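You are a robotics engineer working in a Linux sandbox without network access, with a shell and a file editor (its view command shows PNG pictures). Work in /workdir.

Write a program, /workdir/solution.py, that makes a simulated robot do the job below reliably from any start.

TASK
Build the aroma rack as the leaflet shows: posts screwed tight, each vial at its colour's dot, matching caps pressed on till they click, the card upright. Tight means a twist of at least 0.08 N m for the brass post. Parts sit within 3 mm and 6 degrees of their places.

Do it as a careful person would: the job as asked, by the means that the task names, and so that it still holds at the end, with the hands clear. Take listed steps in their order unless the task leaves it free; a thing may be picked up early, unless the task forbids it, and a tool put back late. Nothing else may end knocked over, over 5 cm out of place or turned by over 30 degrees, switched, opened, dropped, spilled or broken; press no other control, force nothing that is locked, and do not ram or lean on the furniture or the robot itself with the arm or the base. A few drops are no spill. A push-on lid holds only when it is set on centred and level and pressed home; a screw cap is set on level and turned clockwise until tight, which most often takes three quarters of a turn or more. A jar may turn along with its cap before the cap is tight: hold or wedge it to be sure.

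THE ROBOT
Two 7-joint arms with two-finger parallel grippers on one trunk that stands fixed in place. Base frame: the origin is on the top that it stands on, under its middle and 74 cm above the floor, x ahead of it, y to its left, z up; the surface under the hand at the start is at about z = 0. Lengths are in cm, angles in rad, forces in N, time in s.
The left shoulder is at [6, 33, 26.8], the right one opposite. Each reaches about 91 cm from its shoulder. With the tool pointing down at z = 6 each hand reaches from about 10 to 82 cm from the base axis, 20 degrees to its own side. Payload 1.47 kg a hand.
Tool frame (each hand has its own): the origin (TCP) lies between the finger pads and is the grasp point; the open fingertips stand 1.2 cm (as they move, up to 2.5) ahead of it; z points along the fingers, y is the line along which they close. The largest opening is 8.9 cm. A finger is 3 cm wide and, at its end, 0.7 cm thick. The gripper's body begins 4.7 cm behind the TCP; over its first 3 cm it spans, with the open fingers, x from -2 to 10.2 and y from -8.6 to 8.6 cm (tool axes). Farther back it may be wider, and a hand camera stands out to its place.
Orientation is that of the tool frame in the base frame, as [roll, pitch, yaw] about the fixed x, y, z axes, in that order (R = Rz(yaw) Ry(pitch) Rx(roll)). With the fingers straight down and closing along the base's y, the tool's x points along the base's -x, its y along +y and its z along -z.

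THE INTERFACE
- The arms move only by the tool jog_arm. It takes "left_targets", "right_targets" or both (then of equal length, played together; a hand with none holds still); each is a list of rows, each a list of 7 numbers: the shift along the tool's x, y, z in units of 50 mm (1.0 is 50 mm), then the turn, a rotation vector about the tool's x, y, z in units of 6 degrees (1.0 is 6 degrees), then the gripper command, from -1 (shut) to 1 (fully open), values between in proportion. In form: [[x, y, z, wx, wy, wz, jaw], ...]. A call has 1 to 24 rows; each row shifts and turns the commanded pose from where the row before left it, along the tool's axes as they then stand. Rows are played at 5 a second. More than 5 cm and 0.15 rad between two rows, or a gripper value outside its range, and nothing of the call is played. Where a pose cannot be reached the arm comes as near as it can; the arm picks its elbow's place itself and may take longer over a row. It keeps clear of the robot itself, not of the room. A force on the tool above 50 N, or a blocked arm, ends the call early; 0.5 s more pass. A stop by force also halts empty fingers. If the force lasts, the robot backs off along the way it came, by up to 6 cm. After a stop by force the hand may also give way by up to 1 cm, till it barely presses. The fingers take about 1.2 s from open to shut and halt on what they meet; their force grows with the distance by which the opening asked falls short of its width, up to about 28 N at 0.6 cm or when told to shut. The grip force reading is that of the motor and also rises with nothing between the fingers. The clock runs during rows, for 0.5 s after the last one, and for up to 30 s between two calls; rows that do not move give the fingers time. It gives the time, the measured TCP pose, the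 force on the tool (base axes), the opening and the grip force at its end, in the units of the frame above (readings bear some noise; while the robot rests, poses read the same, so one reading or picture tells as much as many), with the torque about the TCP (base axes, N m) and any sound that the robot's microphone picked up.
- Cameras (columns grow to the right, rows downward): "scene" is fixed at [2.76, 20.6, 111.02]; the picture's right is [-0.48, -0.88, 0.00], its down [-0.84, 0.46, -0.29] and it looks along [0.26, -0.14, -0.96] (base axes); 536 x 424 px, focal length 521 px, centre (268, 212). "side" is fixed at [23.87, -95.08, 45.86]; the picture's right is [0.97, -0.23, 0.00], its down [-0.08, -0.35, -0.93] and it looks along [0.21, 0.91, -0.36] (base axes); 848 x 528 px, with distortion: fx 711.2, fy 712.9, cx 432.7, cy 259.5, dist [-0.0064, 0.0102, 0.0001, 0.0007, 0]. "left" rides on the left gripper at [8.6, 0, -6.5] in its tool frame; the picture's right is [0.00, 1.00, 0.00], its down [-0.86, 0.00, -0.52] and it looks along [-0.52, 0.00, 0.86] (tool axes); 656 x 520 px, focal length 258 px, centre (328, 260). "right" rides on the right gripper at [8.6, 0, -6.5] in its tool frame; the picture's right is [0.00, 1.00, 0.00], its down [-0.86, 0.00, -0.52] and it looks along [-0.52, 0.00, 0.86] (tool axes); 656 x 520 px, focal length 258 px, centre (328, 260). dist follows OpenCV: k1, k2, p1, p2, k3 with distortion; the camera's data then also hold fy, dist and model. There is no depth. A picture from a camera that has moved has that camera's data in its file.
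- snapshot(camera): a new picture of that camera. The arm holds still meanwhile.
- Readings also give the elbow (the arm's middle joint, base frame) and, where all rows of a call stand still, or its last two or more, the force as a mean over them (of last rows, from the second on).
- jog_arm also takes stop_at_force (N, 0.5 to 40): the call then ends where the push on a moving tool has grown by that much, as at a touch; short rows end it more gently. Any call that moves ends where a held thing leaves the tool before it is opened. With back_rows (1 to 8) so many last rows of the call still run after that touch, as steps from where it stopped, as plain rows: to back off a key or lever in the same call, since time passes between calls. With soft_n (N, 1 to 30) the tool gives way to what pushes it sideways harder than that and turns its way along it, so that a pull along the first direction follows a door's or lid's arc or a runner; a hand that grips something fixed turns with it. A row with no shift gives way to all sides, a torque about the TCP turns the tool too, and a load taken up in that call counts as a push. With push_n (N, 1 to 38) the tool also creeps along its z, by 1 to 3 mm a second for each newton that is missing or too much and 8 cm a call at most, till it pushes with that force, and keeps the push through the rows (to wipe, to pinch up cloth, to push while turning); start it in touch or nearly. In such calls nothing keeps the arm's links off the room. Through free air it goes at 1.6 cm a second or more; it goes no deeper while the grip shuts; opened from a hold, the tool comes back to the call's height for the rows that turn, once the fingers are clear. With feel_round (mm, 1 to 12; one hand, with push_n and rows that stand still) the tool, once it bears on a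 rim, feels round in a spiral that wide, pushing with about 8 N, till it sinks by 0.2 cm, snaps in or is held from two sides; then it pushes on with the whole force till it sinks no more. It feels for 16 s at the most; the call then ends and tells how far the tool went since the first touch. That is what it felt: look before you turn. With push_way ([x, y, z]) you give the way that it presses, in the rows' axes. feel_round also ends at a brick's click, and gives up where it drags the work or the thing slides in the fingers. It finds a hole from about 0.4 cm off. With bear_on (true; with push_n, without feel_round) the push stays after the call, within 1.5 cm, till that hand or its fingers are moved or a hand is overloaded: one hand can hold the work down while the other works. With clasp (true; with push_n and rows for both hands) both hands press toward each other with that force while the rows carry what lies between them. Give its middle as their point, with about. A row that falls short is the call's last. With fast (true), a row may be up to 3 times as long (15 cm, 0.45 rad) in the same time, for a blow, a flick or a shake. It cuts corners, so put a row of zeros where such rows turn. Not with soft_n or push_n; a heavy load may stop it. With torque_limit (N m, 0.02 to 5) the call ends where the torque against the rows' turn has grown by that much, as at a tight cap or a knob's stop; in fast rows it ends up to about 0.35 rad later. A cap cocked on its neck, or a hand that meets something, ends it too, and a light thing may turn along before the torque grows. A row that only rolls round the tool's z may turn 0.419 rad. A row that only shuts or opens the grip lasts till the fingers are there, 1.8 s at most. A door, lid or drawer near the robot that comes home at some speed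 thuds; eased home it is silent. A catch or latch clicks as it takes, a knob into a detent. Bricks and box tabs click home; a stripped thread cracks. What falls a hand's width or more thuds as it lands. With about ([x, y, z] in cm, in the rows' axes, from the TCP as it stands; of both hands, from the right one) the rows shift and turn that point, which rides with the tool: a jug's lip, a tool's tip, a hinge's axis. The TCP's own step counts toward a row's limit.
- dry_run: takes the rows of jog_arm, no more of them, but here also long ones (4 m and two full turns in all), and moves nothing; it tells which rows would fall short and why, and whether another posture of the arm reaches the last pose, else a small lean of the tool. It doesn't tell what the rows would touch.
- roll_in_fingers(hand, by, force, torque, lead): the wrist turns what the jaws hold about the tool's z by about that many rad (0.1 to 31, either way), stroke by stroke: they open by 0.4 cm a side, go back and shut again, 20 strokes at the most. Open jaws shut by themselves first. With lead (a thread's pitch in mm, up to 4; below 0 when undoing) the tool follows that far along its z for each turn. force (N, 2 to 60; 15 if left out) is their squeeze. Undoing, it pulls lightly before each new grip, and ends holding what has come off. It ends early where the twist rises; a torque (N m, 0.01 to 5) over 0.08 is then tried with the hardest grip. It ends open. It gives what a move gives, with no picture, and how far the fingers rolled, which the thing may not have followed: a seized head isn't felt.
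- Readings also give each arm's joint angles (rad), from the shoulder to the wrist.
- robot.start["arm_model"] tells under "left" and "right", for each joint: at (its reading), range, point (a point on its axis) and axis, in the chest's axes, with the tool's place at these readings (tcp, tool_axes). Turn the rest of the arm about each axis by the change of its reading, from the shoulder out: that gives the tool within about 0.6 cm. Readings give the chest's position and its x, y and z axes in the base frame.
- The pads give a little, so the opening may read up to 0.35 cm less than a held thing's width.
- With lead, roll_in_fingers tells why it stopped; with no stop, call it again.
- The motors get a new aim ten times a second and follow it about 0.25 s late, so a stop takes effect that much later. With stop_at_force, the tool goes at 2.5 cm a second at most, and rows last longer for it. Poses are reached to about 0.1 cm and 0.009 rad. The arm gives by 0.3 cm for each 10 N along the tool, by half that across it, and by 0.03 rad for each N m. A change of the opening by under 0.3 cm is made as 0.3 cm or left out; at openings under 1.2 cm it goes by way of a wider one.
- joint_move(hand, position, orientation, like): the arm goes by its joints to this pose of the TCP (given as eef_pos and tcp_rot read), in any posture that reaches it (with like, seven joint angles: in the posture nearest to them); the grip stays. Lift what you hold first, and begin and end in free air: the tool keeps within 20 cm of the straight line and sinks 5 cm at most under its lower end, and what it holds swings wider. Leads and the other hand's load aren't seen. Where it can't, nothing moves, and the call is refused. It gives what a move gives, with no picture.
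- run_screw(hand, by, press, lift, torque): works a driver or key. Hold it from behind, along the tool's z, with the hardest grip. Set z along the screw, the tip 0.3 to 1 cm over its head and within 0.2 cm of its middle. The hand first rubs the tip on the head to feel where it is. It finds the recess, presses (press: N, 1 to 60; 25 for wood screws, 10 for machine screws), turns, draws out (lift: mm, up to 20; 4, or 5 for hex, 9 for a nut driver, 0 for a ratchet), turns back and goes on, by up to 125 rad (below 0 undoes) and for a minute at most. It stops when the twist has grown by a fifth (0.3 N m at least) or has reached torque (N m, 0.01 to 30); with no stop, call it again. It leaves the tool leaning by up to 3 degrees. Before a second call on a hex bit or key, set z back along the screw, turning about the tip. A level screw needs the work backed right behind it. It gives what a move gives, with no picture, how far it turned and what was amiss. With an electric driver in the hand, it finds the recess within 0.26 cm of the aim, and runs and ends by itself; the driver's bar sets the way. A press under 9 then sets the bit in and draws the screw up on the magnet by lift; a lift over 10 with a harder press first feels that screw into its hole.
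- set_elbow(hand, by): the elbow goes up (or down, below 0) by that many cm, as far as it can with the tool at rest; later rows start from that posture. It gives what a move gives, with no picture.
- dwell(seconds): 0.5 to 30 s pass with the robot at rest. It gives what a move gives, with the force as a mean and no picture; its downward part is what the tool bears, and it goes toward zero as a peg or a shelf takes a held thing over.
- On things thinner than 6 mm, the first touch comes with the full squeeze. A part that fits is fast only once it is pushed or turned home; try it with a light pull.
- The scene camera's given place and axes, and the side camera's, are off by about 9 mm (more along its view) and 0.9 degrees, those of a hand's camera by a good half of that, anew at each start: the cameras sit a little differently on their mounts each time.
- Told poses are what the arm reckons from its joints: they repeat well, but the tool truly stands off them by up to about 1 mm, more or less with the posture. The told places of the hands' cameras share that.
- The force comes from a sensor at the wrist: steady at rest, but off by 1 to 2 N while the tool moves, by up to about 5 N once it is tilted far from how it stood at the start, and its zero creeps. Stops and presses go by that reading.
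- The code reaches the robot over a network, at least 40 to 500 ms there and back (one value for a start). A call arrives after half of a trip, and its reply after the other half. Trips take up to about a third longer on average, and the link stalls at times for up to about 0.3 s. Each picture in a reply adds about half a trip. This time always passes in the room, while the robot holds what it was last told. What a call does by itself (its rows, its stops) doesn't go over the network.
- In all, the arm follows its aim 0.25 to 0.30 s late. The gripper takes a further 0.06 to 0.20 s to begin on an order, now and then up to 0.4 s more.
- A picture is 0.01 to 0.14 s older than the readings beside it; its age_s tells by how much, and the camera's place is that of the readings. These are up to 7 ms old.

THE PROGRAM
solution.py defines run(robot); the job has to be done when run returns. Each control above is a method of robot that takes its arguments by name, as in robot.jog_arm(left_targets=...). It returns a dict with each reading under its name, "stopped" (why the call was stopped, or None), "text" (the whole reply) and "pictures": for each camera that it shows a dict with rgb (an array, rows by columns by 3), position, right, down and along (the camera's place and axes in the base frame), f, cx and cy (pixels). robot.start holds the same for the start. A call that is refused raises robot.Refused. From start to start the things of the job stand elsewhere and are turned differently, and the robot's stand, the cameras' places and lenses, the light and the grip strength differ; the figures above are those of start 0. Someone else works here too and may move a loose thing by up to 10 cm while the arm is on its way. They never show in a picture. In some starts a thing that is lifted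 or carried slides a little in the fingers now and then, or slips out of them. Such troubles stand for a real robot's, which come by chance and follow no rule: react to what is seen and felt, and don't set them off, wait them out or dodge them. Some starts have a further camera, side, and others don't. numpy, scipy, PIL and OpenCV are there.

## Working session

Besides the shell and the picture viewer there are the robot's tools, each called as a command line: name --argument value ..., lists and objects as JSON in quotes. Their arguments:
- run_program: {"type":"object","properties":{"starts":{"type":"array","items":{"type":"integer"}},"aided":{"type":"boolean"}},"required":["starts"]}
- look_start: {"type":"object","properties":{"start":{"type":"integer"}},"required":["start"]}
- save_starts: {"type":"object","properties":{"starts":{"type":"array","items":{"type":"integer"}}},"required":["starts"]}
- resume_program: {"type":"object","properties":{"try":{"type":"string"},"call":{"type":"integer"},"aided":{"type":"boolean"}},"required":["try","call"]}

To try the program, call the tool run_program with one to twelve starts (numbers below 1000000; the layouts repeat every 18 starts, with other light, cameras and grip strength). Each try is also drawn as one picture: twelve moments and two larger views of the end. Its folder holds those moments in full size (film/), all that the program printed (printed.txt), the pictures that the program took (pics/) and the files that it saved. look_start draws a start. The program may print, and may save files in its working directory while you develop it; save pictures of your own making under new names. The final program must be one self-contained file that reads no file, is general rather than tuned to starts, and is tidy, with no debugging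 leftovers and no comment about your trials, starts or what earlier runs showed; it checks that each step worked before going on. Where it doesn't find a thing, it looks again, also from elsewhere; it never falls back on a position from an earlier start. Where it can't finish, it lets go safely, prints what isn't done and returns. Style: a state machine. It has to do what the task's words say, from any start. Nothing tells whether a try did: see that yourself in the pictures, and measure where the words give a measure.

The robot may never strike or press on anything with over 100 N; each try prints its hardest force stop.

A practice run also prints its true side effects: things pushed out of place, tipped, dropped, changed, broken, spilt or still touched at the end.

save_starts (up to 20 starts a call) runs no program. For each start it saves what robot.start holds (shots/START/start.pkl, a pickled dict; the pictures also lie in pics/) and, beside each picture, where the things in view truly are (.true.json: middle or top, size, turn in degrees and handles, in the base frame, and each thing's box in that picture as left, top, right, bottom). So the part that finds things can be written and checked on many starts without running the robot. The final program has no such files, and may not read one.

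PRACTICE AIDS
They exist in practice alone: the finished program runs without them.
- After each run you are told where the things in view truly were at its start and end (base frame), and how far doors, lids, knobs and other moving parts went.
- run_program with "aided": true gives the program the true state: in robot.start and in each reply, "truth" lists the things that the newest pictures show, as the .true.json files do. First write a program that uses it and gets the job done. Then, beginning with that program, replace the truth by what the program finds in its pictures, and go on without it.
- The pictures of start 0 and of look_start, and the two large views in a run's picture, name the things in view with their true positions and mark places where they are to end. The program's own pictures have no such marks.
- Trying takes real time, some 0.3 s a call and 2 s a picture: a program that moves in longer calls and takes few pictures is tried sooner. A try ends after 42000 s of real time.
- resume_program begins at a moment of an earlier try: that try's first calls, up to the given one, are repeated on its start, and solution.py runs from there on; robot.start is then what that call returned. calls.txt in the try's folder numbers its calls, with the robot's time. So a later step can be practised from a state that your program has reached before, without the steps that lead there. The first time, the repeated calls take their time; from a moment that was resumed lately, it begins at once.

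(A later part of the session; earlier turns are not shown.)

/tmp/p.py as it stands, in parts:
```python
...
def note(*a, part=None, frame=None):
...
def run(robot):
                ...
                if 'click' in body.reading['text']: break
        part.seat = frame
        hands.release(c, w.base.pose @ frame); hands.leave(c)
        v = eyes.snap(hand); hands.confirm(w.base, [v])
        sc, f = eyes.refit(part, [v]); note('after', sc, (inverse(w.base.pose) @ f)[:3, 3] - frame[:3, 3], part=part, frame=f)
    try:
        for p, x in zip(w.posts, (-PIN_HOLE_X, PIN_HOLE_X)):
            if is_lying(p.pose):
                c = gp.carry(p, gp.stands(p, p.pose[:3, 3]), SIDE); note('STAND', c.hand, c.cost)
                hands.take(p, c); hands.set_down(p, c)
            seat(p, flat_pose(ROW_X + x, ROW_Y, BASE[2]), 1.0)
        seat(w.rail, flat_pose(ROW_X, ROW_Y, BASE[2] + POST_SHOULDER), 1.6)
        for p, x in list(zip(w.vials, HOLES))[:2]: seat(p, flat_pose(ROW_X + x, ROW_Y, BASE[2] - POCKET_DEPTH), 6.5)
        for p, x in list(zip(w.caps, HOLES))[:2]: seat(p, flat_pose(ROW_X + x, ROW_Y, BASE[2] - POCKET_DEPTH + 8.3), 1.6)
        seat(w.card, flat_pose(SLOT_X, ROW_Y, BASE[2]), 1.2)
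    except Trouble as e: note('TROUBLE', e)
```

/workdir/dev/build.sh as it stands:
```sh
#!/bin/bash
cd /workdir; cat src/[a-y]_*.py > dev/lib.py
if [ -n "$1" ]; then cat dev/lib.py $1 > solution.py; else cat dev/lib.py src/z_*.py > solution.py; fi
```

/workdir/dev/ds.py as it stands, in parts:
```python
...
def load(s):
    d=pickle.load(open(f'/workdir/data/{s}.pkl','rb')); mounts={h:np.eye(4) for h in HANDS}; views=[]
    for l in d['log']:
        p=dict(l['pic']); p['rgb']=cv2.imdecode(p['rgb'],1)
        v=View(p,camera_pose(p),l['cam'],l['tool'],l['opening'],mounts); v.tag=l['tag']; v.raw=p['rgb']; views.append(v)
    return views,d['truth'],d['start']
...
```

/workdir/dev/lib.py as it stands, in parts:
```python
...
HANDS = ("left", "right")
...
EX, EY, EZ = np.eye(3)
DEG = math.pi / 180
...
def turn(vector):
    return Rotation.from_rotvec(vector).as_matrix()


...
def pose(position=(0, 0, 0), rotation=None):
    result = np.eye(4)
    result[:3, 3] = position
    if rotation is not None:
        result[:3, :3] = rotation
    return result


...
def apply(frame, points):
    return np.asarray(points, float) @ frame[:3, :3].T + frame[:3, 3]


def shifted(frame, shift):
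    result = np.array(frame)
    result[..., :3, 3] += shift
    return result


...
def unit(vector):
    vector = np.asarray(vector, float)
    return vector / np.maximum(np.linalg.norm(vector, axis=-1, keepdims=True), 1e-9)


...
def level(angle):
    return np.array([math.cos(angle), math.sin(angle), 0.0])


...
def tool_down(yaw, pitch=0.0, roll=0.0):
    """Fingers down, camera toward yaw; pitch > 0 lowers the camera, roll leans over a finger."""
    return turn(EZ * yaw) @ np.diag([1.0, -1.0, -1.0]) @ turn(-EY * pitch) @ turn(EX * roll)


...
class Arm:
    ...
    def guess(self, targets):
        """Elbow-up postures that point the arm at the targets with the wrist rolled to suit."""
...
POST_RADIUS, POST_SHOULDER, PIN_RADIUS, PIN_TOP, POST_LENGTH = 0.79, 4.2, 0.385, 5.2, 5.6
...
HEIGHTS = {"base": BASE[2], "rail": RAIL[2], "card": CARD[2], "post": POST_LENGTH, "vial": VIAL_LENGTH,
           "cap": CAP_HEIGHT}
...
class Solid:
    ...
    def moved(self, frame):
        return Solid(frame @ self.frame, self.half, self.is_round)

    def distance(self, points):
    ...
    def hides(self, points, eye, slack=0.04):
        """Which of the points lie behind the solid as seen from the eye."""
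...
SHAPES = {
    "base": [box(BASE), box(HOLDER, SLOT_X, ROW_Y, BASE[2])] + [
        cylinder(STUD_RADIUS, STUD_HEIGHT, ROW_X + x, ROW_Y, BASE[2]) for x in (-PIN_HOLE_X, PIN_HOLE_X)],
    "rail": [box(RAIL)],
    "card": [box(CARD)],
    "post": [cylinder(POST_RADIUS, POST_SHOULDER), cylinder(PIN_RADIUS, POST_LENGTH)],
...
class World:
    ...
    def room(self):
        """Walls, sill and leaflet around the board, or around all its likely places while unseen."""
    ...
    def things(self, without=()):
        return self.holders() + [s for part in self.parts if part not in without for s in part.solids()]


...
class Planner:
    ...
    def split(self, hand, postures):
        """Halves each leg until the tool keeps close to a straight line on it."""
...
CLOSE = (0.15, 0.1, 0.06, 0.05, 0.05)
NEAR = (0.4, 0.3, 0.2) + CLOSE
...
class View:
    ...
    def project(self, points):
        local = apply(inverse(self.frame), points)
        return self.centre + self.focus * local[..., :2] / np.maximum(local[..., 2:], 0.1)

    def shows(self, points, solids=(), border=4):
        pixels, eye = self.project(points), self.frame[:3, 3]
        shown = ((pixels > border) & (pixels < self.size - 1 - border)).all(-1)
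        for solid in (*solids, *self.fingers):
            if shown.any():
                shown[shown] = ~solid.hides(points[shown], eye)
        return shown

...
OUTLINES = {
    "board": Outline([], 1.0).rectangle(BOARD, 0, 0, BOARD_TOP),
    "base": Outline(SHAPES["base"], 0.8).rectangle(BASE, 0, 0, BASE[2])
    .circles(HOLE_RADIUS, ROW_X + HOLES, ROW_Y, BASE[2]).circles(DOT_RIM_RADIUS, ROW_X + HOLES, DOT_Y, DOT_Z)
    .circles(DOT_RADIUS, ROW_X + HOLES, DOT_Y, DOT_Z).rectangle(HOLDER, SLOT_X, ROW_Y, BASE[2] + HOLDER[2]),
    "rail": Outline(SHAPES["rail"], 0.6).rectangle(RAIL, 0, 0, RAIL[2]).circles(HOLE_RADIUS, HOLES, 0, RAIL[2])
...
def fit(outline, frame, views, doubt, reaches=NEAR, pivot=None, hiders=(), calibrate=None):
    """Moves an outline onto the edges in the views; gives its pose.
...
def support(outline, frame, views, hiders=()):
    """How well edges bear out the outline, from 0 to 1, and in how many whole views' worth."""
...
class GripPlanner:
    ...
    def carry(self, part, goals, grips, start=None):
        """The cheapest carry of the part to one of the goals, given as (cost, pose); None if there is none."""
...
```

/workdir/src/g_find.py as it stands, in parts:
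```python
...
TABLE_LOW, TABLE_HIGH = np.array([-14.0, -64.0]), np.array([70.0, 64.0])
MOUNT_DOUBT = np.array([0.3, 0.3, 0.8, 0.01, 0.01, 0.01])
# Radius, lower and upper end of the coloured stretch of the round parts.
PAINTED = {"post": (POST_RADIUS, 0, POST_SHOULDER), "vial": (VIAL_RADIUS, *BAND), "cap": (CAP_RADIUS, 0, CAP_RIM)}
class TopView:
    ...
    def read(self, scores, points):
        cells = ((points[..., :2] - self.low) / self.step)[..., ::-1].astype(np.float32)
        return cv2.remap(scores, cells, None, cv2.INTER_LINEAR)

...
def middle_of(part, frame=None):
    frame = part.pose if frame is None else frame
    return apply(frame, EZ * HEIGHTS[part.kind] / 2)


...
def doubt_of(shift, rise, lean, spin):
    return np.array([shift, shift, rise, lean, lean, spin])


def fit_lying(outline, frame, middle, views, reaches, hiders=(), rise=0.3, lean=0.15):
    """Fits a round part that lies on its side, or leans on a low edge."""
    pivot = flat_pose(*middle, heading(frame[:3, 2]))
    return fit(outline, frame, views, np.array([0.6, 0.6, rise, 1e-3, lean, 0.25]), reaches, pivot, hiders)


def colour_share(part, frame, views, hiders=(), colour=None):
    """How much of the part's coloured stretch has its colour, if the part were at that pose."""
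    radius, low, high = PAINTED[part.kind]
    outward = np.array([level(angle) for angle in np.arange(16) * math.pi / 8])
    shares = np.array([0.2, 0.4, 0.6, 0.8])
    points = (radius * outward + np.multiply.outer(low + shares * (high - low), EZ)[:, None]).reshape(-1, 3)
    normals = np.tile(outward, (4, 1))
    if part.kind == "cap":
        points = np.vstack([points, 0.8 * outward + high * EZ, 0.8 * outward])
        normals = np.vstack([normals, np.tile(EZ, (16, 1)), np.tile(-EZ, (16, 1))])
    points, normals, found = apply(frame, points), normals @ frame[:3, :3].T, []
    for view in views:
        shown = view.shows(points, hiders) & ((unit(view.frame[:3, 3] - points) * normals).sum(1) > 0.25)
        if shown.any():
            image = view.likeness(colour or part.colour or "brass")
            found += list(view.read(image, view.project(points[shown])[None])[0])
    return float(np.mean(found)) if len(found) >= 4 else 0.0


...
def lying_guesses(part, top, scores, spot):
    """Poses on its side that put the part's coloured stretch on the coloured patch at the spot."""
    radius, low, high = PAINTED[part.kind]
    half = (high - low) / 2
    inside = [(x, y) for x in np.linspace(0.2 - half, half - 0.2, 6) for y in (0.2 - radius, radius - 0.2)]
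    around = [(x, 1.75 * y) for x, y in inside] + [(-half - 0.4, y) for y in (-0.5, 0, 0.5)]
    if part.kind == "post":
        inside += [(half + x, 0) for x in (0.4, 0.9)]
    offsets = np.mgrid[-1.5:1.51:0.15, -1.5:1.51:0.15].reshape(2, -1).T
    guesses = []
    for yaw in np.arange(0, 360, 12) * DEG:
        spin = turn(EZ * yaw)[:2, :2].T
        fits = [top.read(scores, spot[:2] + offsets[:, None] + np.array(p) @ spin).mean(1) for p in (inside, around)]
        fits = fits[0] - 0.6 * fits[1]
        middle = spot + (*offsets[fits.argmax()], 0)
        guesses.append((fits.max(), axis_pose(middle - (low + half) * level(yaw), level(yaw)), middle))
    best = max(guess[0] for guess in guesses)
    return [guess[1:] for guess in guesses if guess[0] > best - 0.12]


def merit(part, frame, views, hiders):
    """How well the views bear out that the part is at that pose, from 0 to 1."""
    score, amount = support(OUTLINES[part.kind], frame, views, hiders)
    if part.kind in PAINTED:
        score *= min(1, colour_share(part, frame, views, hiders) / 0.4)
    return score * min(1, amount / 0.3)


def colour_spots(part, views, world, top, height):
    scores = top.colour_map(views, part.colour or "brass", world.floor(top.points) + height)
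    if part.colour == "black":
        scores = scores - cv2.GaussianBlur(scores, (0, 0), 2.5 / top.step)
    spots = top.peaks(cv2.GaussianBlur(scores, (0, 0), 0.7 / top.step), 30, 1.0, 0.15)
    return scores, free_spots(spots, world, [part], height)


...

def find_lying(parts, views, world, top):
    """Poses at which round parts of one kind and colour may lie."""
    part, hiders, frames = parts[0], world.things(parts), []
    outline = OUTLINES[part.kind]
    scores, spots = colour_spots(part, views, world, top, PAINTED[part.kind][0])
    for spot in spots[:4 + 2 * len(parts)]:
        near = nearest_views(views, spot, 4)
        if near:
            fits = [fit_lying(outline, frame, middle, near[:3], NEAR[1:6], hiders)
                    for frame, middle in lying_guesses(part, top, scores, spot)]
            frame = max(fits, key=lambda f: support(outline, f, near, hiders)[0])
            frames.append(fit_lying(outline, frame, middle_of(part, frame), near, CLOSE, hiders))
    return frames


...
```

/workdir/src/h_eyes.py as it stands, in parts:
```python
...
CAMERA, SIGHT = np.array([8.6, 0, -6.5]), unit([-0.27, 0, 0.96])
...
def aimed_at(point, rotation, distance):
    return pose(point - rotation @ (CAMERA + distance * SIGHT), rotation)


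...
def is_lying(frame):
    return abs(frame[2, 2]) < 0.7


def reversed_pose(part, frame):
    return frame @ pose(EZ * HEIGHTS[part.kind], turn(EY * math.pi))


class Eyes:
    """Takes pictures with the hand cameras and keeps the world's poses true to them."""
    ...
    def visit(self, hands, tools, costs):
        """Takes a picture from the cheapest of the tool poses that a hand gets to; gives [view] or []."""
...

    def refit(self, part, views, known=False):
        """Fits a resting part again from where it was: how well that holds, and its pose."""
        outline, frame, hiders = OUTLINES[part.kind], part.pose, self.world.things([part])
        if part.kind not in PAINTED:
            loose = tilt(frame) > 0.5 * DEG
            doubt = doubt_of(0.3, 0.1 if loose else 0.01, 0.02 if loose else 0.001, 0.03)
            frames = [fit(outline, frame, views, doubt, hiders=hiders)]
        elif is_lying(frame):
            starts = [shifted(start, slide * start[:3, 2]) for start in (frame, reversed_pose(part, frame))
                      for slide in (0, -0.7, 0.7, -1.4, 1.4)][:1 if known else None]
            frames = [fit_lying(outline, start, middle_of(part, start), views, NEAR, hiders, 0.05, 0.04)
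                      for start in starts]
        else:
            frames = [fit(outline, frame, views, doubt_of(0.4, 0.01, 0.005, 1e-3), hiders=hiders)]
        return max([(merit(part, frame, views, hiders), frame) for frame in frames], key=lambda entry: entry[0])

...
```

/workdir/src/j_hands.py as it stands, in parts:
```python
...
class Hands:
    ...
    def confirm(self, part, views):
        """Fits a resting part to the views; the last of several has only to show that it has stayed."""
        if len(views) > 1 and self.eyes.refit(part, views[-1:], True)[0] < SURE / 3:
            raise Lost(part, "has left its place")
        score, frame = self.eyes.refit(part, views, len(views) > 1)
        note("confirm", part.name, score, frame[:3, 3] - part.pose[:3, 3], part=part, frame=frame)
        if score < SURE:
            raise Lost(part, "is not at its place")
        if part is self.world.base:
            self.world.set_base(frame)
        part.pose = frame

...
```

```bash
cd /workdir; python - <<'E'
s=open('src/g_find.py').read()
s=s.replace('''def find_lying(parts''','''def pin_evidence(frame, views, hiders):
    """Above zero if a thin pin stands out where the post's pose puts it, below if none does."""
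    axis, found = apply(frame, np.outer(np.linspace(POST_SHOULDER + 0.3, PIN_TOP + 0.1, 6), EZ)), []
    for view in views:
        across = unit(np.cross(frame[:3, 2], view.frame[:3, 3] - axis[0]))
        points = axis[:, None] + np.outer((-0.6, -0.25, 0, 0.25, 0.6), across)
        shown = view.shows(points.reshape(-1, 3), [*hiders, SHAPES["post"][0].moved(frame)]).reshape(-1, 5).all(1)
        lab = view.read(view.lab, view.project(points))[shown]
        found += list(np.linalg.norm(lab[:, 1:4, None] - lab[:, None, ::4], axis=-1).min(2).mean(1) - PIN_CONTRAST)
    return sum(found) / (len(found) + 4)


def best_lying(part, starts, views, hiders, **doubts):
    """Fits a lying part from several first guesses and keeps the pose that explains most."""
    outline = OUTLINES[part.kind]

    def fitted(frame, reaches):
        return fit_lying(outline, frame, middle_of(part, frame), views, reaches, hiders, **doubts)

    def evidence(frame):
        score, amount = support(outline, frame, views, hiders)
        pin = pin_evidence(frame, views, hiders) if part.kind == "post" else 0.0
        return (score - 0.3) * amount / len(views) + 0.015 * pin

    frame = max([fitted(start, NEAR[1:6]) for start in starts], key=evidence)
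    radius, low, high = PAINTED[part.kind]
    turned = frame @ pose(EZ * (low + high), turn(EY * math.pi))
    return max([fitted(start, CLOSE) for start in (frame, turned)], key=evidence)


def find_lying(parts''')
s=s.replace('''    outline = OUTLINES[part.kind]
    scores, spots = colour_spots(part, views, world, top, PAINTED[part.kind][0])''','''    scores, spots = colour_spots(part, views, world, top, PAINTED[part.kind][0])''')
s=s.replace('''            fits = [fit_lying(outline, frame, middle, near[:3], NEAR[1:6], hiders)
                    for frame, middle in lying_guesses(part, top, scores, spot)]
            frame = max(fits, key=lambda f: support(outline, f, near, hiders)[0])
            frames.append(fit_lying(outline, frame, middle_of(part, frame), near, CLOSE, hiders))
''','''            frames.append(best_lying(part, lying_guesses(part, top, scores, spot), near, hiders))
''')
s=s.replace('''level(yaw), level(yaw)), middle))''','''level(yaw), level(yaw))))''').replace("return [guess[1:] for guess in guesses if guess[0] > best - 0.12]","return [frame for score, frame in guesses if score > best - 0.12]")
s=s.replace('''MOUNT_DOUBT = ''','''PIN_CONTRAST = 12.0
MOUNT_DOUBT = ''')
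open('src/g_find.py','w').write(s)
s=open('src/h_eyes.py').read()
i=s.index("        elif is_lying(frame):"); j=s.index("        else:\n            frames = [fit(outline, frame, views, doubt_of(0.4")
s=s[:i]+'''        elif is_lying(frame):
            frames = [fit_lying(outline, frame, middle_of(part), views, NEAR, hiders, 0.05, 0.03)]
'''+s[j:]
s=s.replace("def refit(self, part, views, known=False):","def refit(self, part, views):")
s=s.replace('''def reversed_pose(part, frame):
    return frame @ pose(EZ * HEIGHTS[part.kind], turn(EY * math.pi))


''','')
s=s.replace('''    def refit(self''','''    def look_at(self, point, earlier=(), without=(), axis=None, distances=(15, 19, 24)):
        """A close, unhindered view of the point, from another side than the earlier views and across the axis."""
        tools = np.array([aimed_at(point, tool_down(yaw * DEG, pitch * DEG), distance) for distance in distances
                          for yaw in range(0, 360, 30) for pitch in (-30, -15, 0, 15)])
        eyes = (tools @ (*CAMERA, 1))[:, :3]
        sights = unit(eyes - point)
        costs = 0.04 * np.linalg.norm(eyes - point, axis=1) + 2 * np.maximum(0, 0.85 - sights[:, 2])
        for view in earlier:
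            costs += 3 * np.maximum(0, 0.7 - np.linalg.norm(sights - unit(view.frame[:3, 3] - point), axis=1))
        if axis is not None:
            costs += 2 * np.abs(sights @ axis)
        around = point + np.vstack([np.zeros(3), 1.5 * np.eye(3)[:2], -1.5 * np.eye(3)[:2]])
        solids = [solid for solid in self.world.things(without) + self.world.frame + self.world.room()
                  if solid.distance(point) < 25]
        costs += [0.6 * np.any([solid.hides(around, eye) for solid in solids] or [[False]], 0).sum() for eye in eyes]
        return self.visit([hand for hand in HANDS if self.body.load[hand] is None], tools, costs)

    def study(self, part):
        """Two close views of a part from different sides."""
        views = []
        for _ in range(2):
            views += self.look_at(middle_of(part), views, [part], part.pose[:3, 2] if is_lying(part.pose) else None)
        return views

    def refit(self''')
open('src/h_eyes.py','w').write(s)
s=open('src/j_hands.py').read()
s=s.replace("self.eyes.refit(part, views[-1:], True)[0]","self.eyes.refit(part, views[-1:])[0]").replace("self.eyes.refit(part, views, len(views) > 1)","self.eyes.refit(part, views)")
open('src/j_hands.py','w').write(s)
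s=open('dev/p5.py').read()
s=s.replace("""                c = gp.carry(p, gp.stands""","""                vs = eyes.study(p); old = p.pose
                p.pose = best_lying(p, [shifted(old, d * old[:3, 2]) for d in (0, -0.6, 0.6)], vs, w.things([p]), rise=0.15, lean=0.08)
                note('study', len(vs), p.pose[:3, 3] - old[:3, 3], pin_evidence(p.pose, vs, w.things([p])), part=p, frame=p.pose)
                c = gp.carry(p, gp.stands""")
open('dev/p5.py','w').write(s)
E
cat dev/note.py dev/p5.py > /tmp/p.py; dev/build.sh /tmp/p.py
```

```text
(no output)
```

run_program --starts '[15]' --aided true

```text
start 15: the program ran to its end; ended at 258 s after 113 calls; force stops 0; side effects: none; picture: runs/012_start15/film.png
truly, at the start (base frame, cm): aroma rack base middle [21.1, 7.5, 2.6], turned 82.0 degrees; holed rail middle [47.9, 18.7, 1.4], turned -157.0 degrees; cherry vial middle [33.2, 32.2, 5.8], turned -90.0 degrees; lemon vial middle [30.2, 39.2, 5.8], turned -90.0 degrees; mint vial middle [40.2, 32.2, 5.8], turned -90.0 degrees; violet vial middle [23.2, 39.2, 5.8], turned -90.0 degrees; pepper vial middle [37.2, 39.2, 5.8], turned -90.0 degrees; key card middle [45.2, -20.8, 5.4], turned -90.0 degrees; brass post middle [18.2, 30.7, 1.4], turned -180.0 degrees; brass post middle [15.7, -13.5, 0.8], turned -34.0 degrees; red vial cap middle [30.2, -24.8, 1.8], turned -90.0 degrees; yellow vial cap middle [34.9, -19.6, 1.8], turned 56.0 degrees; green vial cap middle [39.6, -25.2, 1.8], turned 82.0 degrees; purple vial cap middle [41.5, -16.9, 1.8], turned 104.0 degrees; black vial cap middle [24.5, -30.0, 1.8], turned -152.0 degrees; beige work board middle [35.7, 7.2, 1.6], turned -90.0 degrees
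truly, at the end (base frame, cm): aroma rack base middle [21.1, 7.5, 2.6], turned 82.0 degrees; holed rail middle [47.9, 18.7, 1.4], turned -157.0 degrees; cherry vial middle [33.2, 32.2, 5.8], turned -90.0 degrees; lemon vial middle [30.2, 39.2, 5.8], turned -90.0 degrees; mint vial middle [40.2, 32.2, 5.8], turned -90.0 degrees; violet vial middle [23.2, 39.2, 5.8], turned -90.0 degrees; pepper vial middle [37.2, 39.2, 5.8], turned -90.0 degrees; key card middle [45.2, -20.8, 5.4], turned -90.0 degrees; brass post middle [35.7, 23.2, 3.7], turned -26.0 degrees; brass post middle [15.7, -13.5, 0.8], turned -34.0 degrees; red vial cap middle [30.2, -24.8, 1.8], turned -90.0 degrees; yellow vial cap middle [34.9, -19.6, 1.8], turned 56.0 degrees; green vial cap middle [39.6, -25.2, 1.8], turned 82.0 degrees; purple vial cap middle [41.5, -16.9, 1.8], turned 104.0 degrees; black vial cap middle [24.5, -30.0, 1.8], turned -152.0 degrees; beige work board middle [35.7, 7.2, 1.6], turned -90.0 degrees
[93 212s p26] study 2 [ 0.12 -0.03  0.24] 11.01 | err [0.02 0.05 0.04] tilt 77 est 78.5
[93 212s p26] STAND right 0.19 
[96 217s p27] confirm post 1 0.69 [ 0.   -0.05 -0.07] | err [0.01 0.01 0.02] tilt 77 est 77.3
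[99 226s p28] confirm post 1 0.58 [0.03 0.01 0.1 ] | err [0.04 0.01 0.11] tilt 77 est 77.5
[101 230s p28] grip 1.60 27.60 [ 0.06 -0.17  0.12] 
[102 230s p29] in hand 0.23 [-0.    0.05 -0.01] [-0.02 -0.06  0.01] 1.60 | err [0.01 0.04 0.12] tilt 77 est 77.6
[105 235s p30] in hand 0.12 [ 0.05  0.02 -0.  ] [-0.04  0.58 -0.05] 1.60 | err [-0.01  0.01  0.18] tilt 77 est 77.0
[108 243s p31] in hand 0.62 [0.   0.02 0.03] [-0.04  1.56 -0.06] 1.60 | err [-0.   -0.01  0.11] tilt 1 est 1.7
[110 252s p31] set down True [ 0.03 -0.03  0.09] [ 0.  -0.6  0.5] 
[113 257s p32] confirm post 1 0.00 [-0.05 -0.   -0.  ] | err [-0.01  0.   -0.  ] tilt 0 est 0.2
[113 257s p32] TROUBLE the post 1 is not at its place
```

```bash
cat > /workdir/dev/last.py <<'E'
import cv2,glob,numpy as np,sys
d=glob.glob('/workdir/runs/'+sys.argv[1]+'*')[0]
f=sorted(glob.glob(d+'/pics/*.png'),key=lambda x:int(x.split('/')[-1].split('_')[0])); f=[x for x in f if not x.split('/')[-1].startswith('000')]
idx=[int(a) for a in sys.argv[2:]]
ims=[cv2.imread(f[i-1 if i>0 else i]) for i in idx]
for im,i in zip(ims,idx): cv2.putText(im,str(i),(5,20),0,0.7,(0,0,255),2)
n=2 if len(ims) in (2,4) else 3 if len(ims)>1 else 1
while len(ims)%n: ims.append(ims[0]*0)
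cv2.imwrite('/workdir/v/a.png',np.vstack([np.hstack(ims[i:i+n]) for i in range(0,len(ims),n)]))
E
cd /workdir; python dev/last.py 012 29 30 31 32
```

```text
(no output)
```

View /workdir/v/a.png

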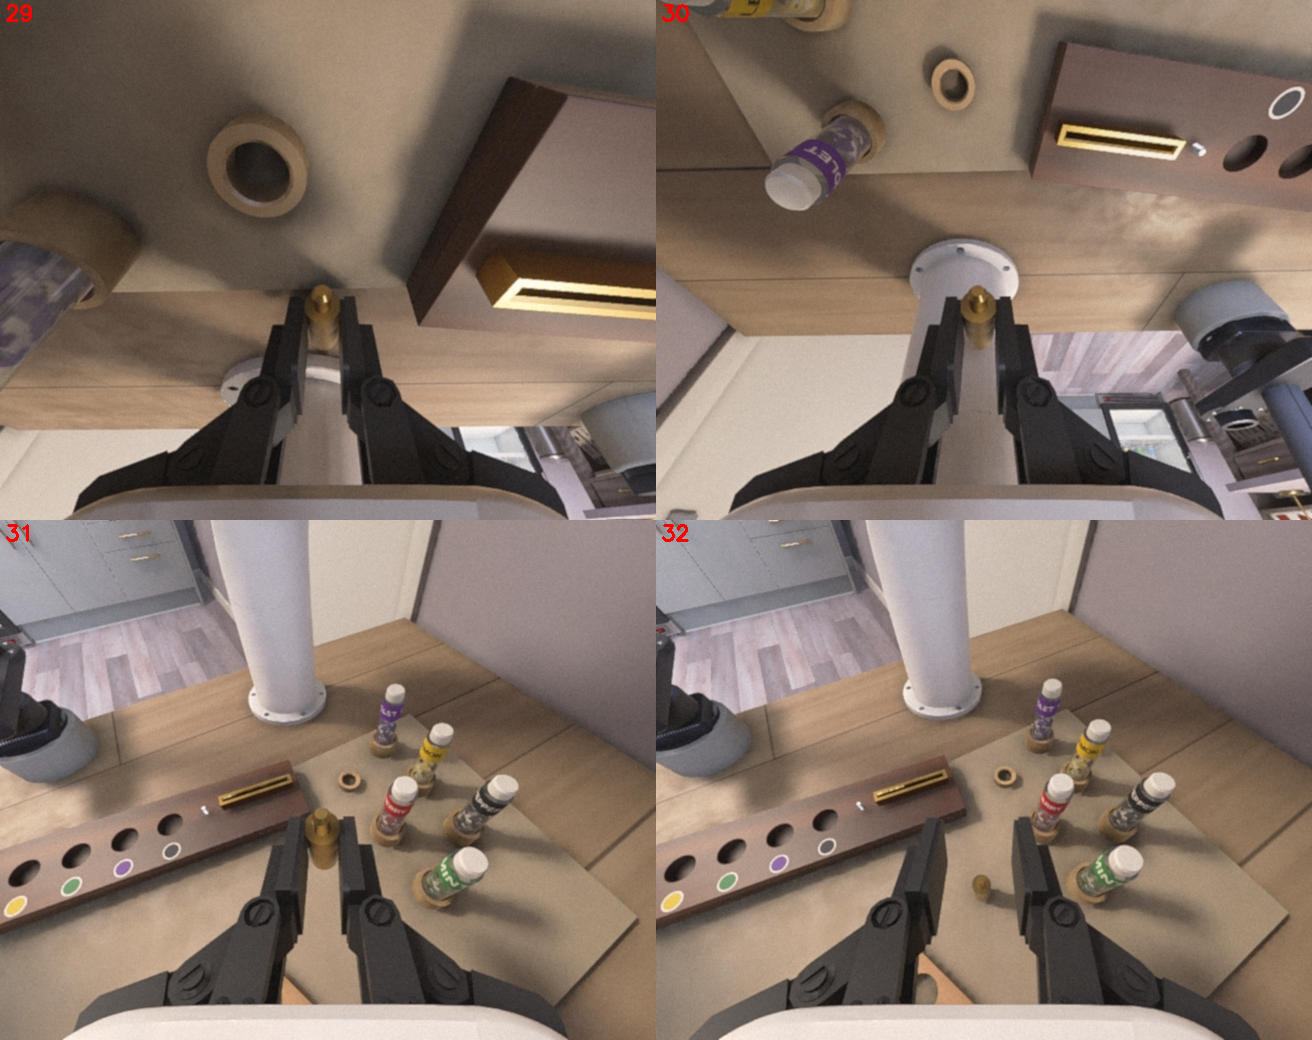

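```bash
cd /workdir; python - <<'E'
s=open('src/g_find.py').read()
s=s.replace('''    if part.kind == "cap":
        points = np.vstack([points, 0.8 * outward + high * EZ, 0.8 * outward])
''','''    if part.kind != "vial":
        points = np.vstack([points, 0.7 * radius * outward + high * EZ, 0.7 * radius * outward])
''')
s=s.replace('''    return float(np.mean(found)) if len(found) >= 4 else 0.0''','''    return float(np.mean(found)) if len(found) >= 4 else None''')
s=s.replace('''        score *= min(1, colour_share(part, frame, views, hiders) / 0.4)
''','''        share = colour_share(part, frame, views, hiders)
        score *= 0.7 if share is None else min(1, share / 0.4)
''')
open('src/g_find.py','w').write(s)
E
cat dev/note.py dev/p5.py > /tmp/p.py; dev/build.sh /tmp/p.py
```

```text
(no output)
```

run_program --starts '[15]' --aided true

```text
start 15: the program crashed; ended at 208 s after 92 calls; force stops 0; side effects: none; picture: runs/013_start15/film.png
truly, at the start (base frame, cm): aroma rack base middle [21.1, 7.5, 2.6], turned 82.0 degrees; holed rail middle [47.9, 18.7, 1.4], turned -157.0 degrees; cherry vial middle [33.2, 32.2, 5.8], turned -90.0 degrees; lemon vial middle [30.2, 39.2, 5.8], turned -90.0 degrees; mint vial middle [40.2, 32.2, 5.8], turned -90.0 degrees; violet vial middle [23.2, 39.2, 5.8], turned -90.0 degrees; pepper vial middle [37.2, 39.2, 5.8], turned -90.0 degrees; key card middle [45.2, -20.8, 5.4], turned -90.0 degrees; brass post middle [18.2, 30.7, 1.4], turned -180.0 degrees; brass post middle [15.7, -13.5, 0.8], turned -34.0 degrees; red vial cap middle [30.2, -24.8, 1.8], turned -90.0 degrees; yellow vial cap middle [34.9, -19.6, 1.8], turned 56.0 degrees; green vial cap middle [39.6, -25.2, 1.8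], turned 82.0 degrees; purple vial cap middle [41.5, -16.9, 1.8], turned 104.0 degrees; black vial cap middle [24.5, -30.0, 1.8], turned -152.0 degrees; beige work board middle [35.7, 7.2, 1.6], turned -90.0 degrees
truly, at the end (base frame, cm): aroma rack base middle [21.1, 7.5, 2.6], turned 82.0 degrees; holed rail middle [47.9, 18.7, 1.4], turned -157.0 degrees; cherry vial middle [33.2, 32.2, 5.8], turned -90.0 degrees; lemon vial middle [30.2, 39.2, 5.8], turned -90.0 degrees; mint vial middle [40.2, 32.2, 5.8], turned -90.0 degrees; violet vial middle [23.2, 39.2, 5.8], turned -90.0 degrees; pepper vial middle [37.2, 39.2, 5.8], turned -90.0 degrees; key card middle [45.2, -20.8, 5.4], turned -90.0 degrees; brass post middle [13.8, 37.0, 0.8], turned 3.0 degrees; brass post middle [15.7, -13.5, 0.8], turned -34.0 degrees; red vial cap middle [30.2, -24.8, 1.8], turned -90.0 degrees; yellow vial cap middle [34.9, -19.6, 1.8], turned 56.0 degrees; green vial cap middle [39.6, -25.2, 1.8], turned 82.0 degrees; purple vial cap middle [41.5, -16.9, 1.8], turned 104.0 degrees; black vial cap middle [24.5, -30.0, 1.8], turned -152.0 degrees; beige work board middle [35.7, 7.2, 1.6], turned -90.0 degrees
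[92 207s p26] study 2 [ 4.41 -0.04  0.18] -8.17 | err [ 3.08 -6.14 -0.4 ] tilt 90 est 89.7
Traceback (most recent call last):
  File "solution.py", line 1722, in run
    c = gp.carry(p, gp.stands(p, p.pose[:3, 3]), SIDE); note('STAND', c.hand, c.cost)
                                                                      ^^^^^^
AttributeError: 'NoneType' object has no attribute 'hand'
```

```bash
cd /workdir; python dev/last.py 013 24 25 26; ls runs/013_start15 runs/013_start15/film; tail -12 runs/013_start15/calls.txt
```

```text
runs/013_start15:
calls.txt
film
film.png
pics
printed.txt
solution.py

runs/013_start15/film:
00_0s.png
01_12s.png
02_33s.png
03_47s.png
04_58s.png
05_78s.png
06_90s.png
07_112s.png
08_127s.png
09_144s.png
10_170s.png
11_208s.png
81 163.6 s joint_move
82 165.0 s dwell
83 165.5 s snapshot
84 168.5 s joint_move
85 170.0 s dwell
86 170.5 s snapshot
87 198.1 s joint_move
88 199.6 s dwell
89 200.1 s snapshot
90 205.3 s joint_move
91 206.8 s dwell
92 207.3 s snapshot
```

View /workdir/v/a.png

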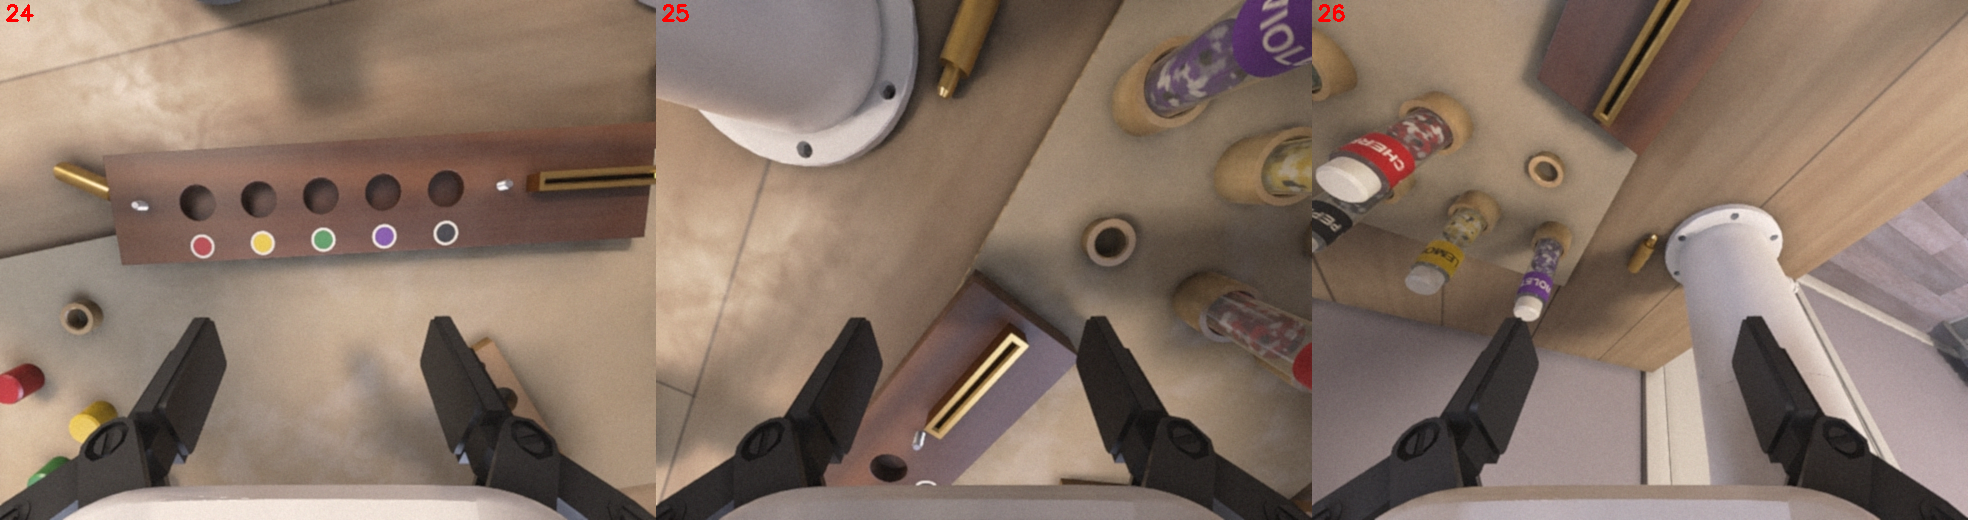

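View /workdir/runs/013_start15/film.png

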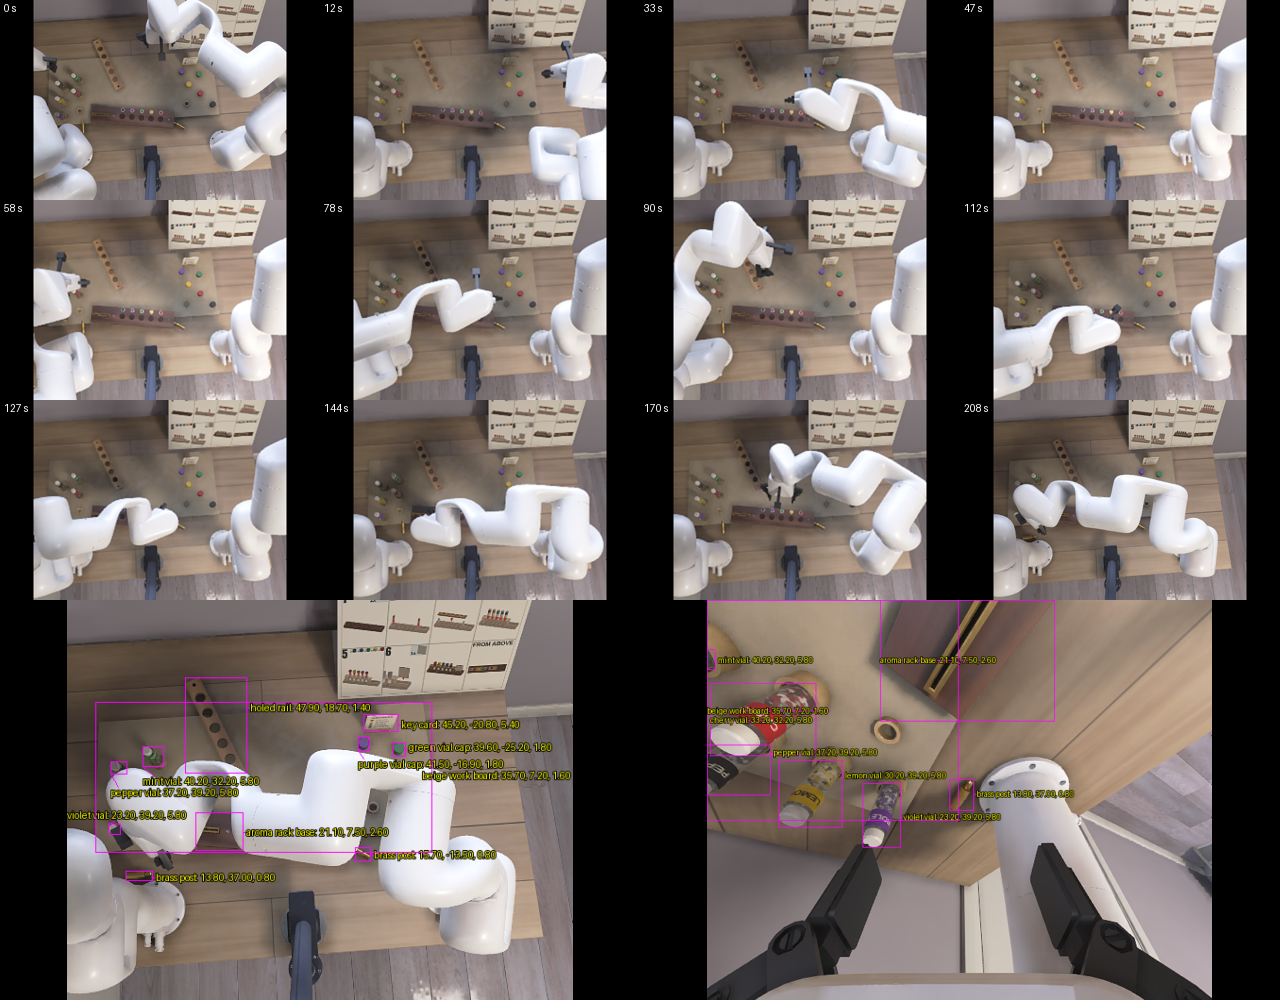

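run_program --starts '[3]' --aided true

```text
start 3: the program crashed; ended at 129 s after 69 calls; force stops 0; side effects: none; picture: runs/014_start3/film.png
truly, at the start (base frame, cm): aroma rack base middle [20.4, 2.2, 2.6], turned -90.0 degrees; holed rail middle [33.0, -1.2, 1.4], turned 85.0 degrees; cherry vial middle [28.2, 27.2, 5.8], turned -90.0 degrees; lemon vial middle [25.2, 34.2, 5.8], turned -90.0 degrees; mint vial middle [35.2, 27.2, 5.8], turned -90.0 degrees; violet vial middle [18.2, 34.2, 5.8], turned -90.0 degrees; pepper vial middle [32.2, 34.2, 5.8], turned -90.0 degrees; key card middle [40.2, -25.8, 5.4], turned -90.0 degrees; brass post middle [12.8, 24.7, 1.1], turned -145.0 degrees; brass post middle [21.3, -19.5, 1.7], turned 150.0 degrees; red vial cap middle [25.2, -29.8, 1.8], turned -90.0 degrees; yellow vial cap middle [26.1, -21.6, 1.8], turned -93.0 degrees; green vial cap middle [30.4, -33.8, 1.8], turned 11.0 degrees; purple vial cap middle [32.6, -26.1, 1.8], turned -67.0 degrees; black vial cap middle [18.2, -29.8, 1.8], turned -90.0 degrees; beige work board middle [30.7, 2.2, 1.6], turned -90.0 degrees
truly, at the end (base frame, cm): aroma rack base middle [20.4, 2.2, 2.6], turned -90.0 degrees; holed rail middle [33.0, -1.2, 1.4], turned 85.0 degrees; cherry vial middle [28.2, 27.2, 5.8], turned -90.0 degrees; lemon vial middle [25.2, 34.2, 5.8], turned -90.0 degrees; mint vial middle [35.2, 27.2, 5.8], turned -90.0 degrees; violet vial middle [18.2, 34.2, 5.8], turned -90.0 degrees; pepper vial middle [32.2, 34.2, 5.8], turned -90.0 degrees; key card middle [40.2, -25.8, 5.4], turned -90.0 degrees; brass post middle [12.8, 24.7, 1.1], turned -145.0 degrees; brass post middle [21.3, -19.5, 1.7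], turned 150.0 degrees; red vial cap middle [25.2, -29.8, 1.8], turned -90.0 degrees; yellow vial cap middle [26.1, -21.6, 1.8], turned -93.0 degrees; green vial cap middle [30.4, -33.8, 1.8], turned 11.0 degrees; purple vial cap middle [32.6, -26.1, 1.8], turned -67.0 degrees; black vial cap middle [18.2, -29.8, 1.8], turned -90.0 degrees; beige work board middle [30.7, 2.2, 1.6], turned -90.0 degrees
[69 128s p20] study 2 [-0.01 -0.01  0.02] 19.17 | err [-0.    0.01  0.01] tilt 90 est 90.1
Traceback (most recent call last):
  File "solution.py", line 1722, in run
    c = gp.carry(p, gp.stands(p, p.pose[:3, 3]), SIDE); note('STAND', c.hand, c.cost)
                                                                      ^^^^^^
AttributeError: 'NoneType' object has no attribute 'hand'
```

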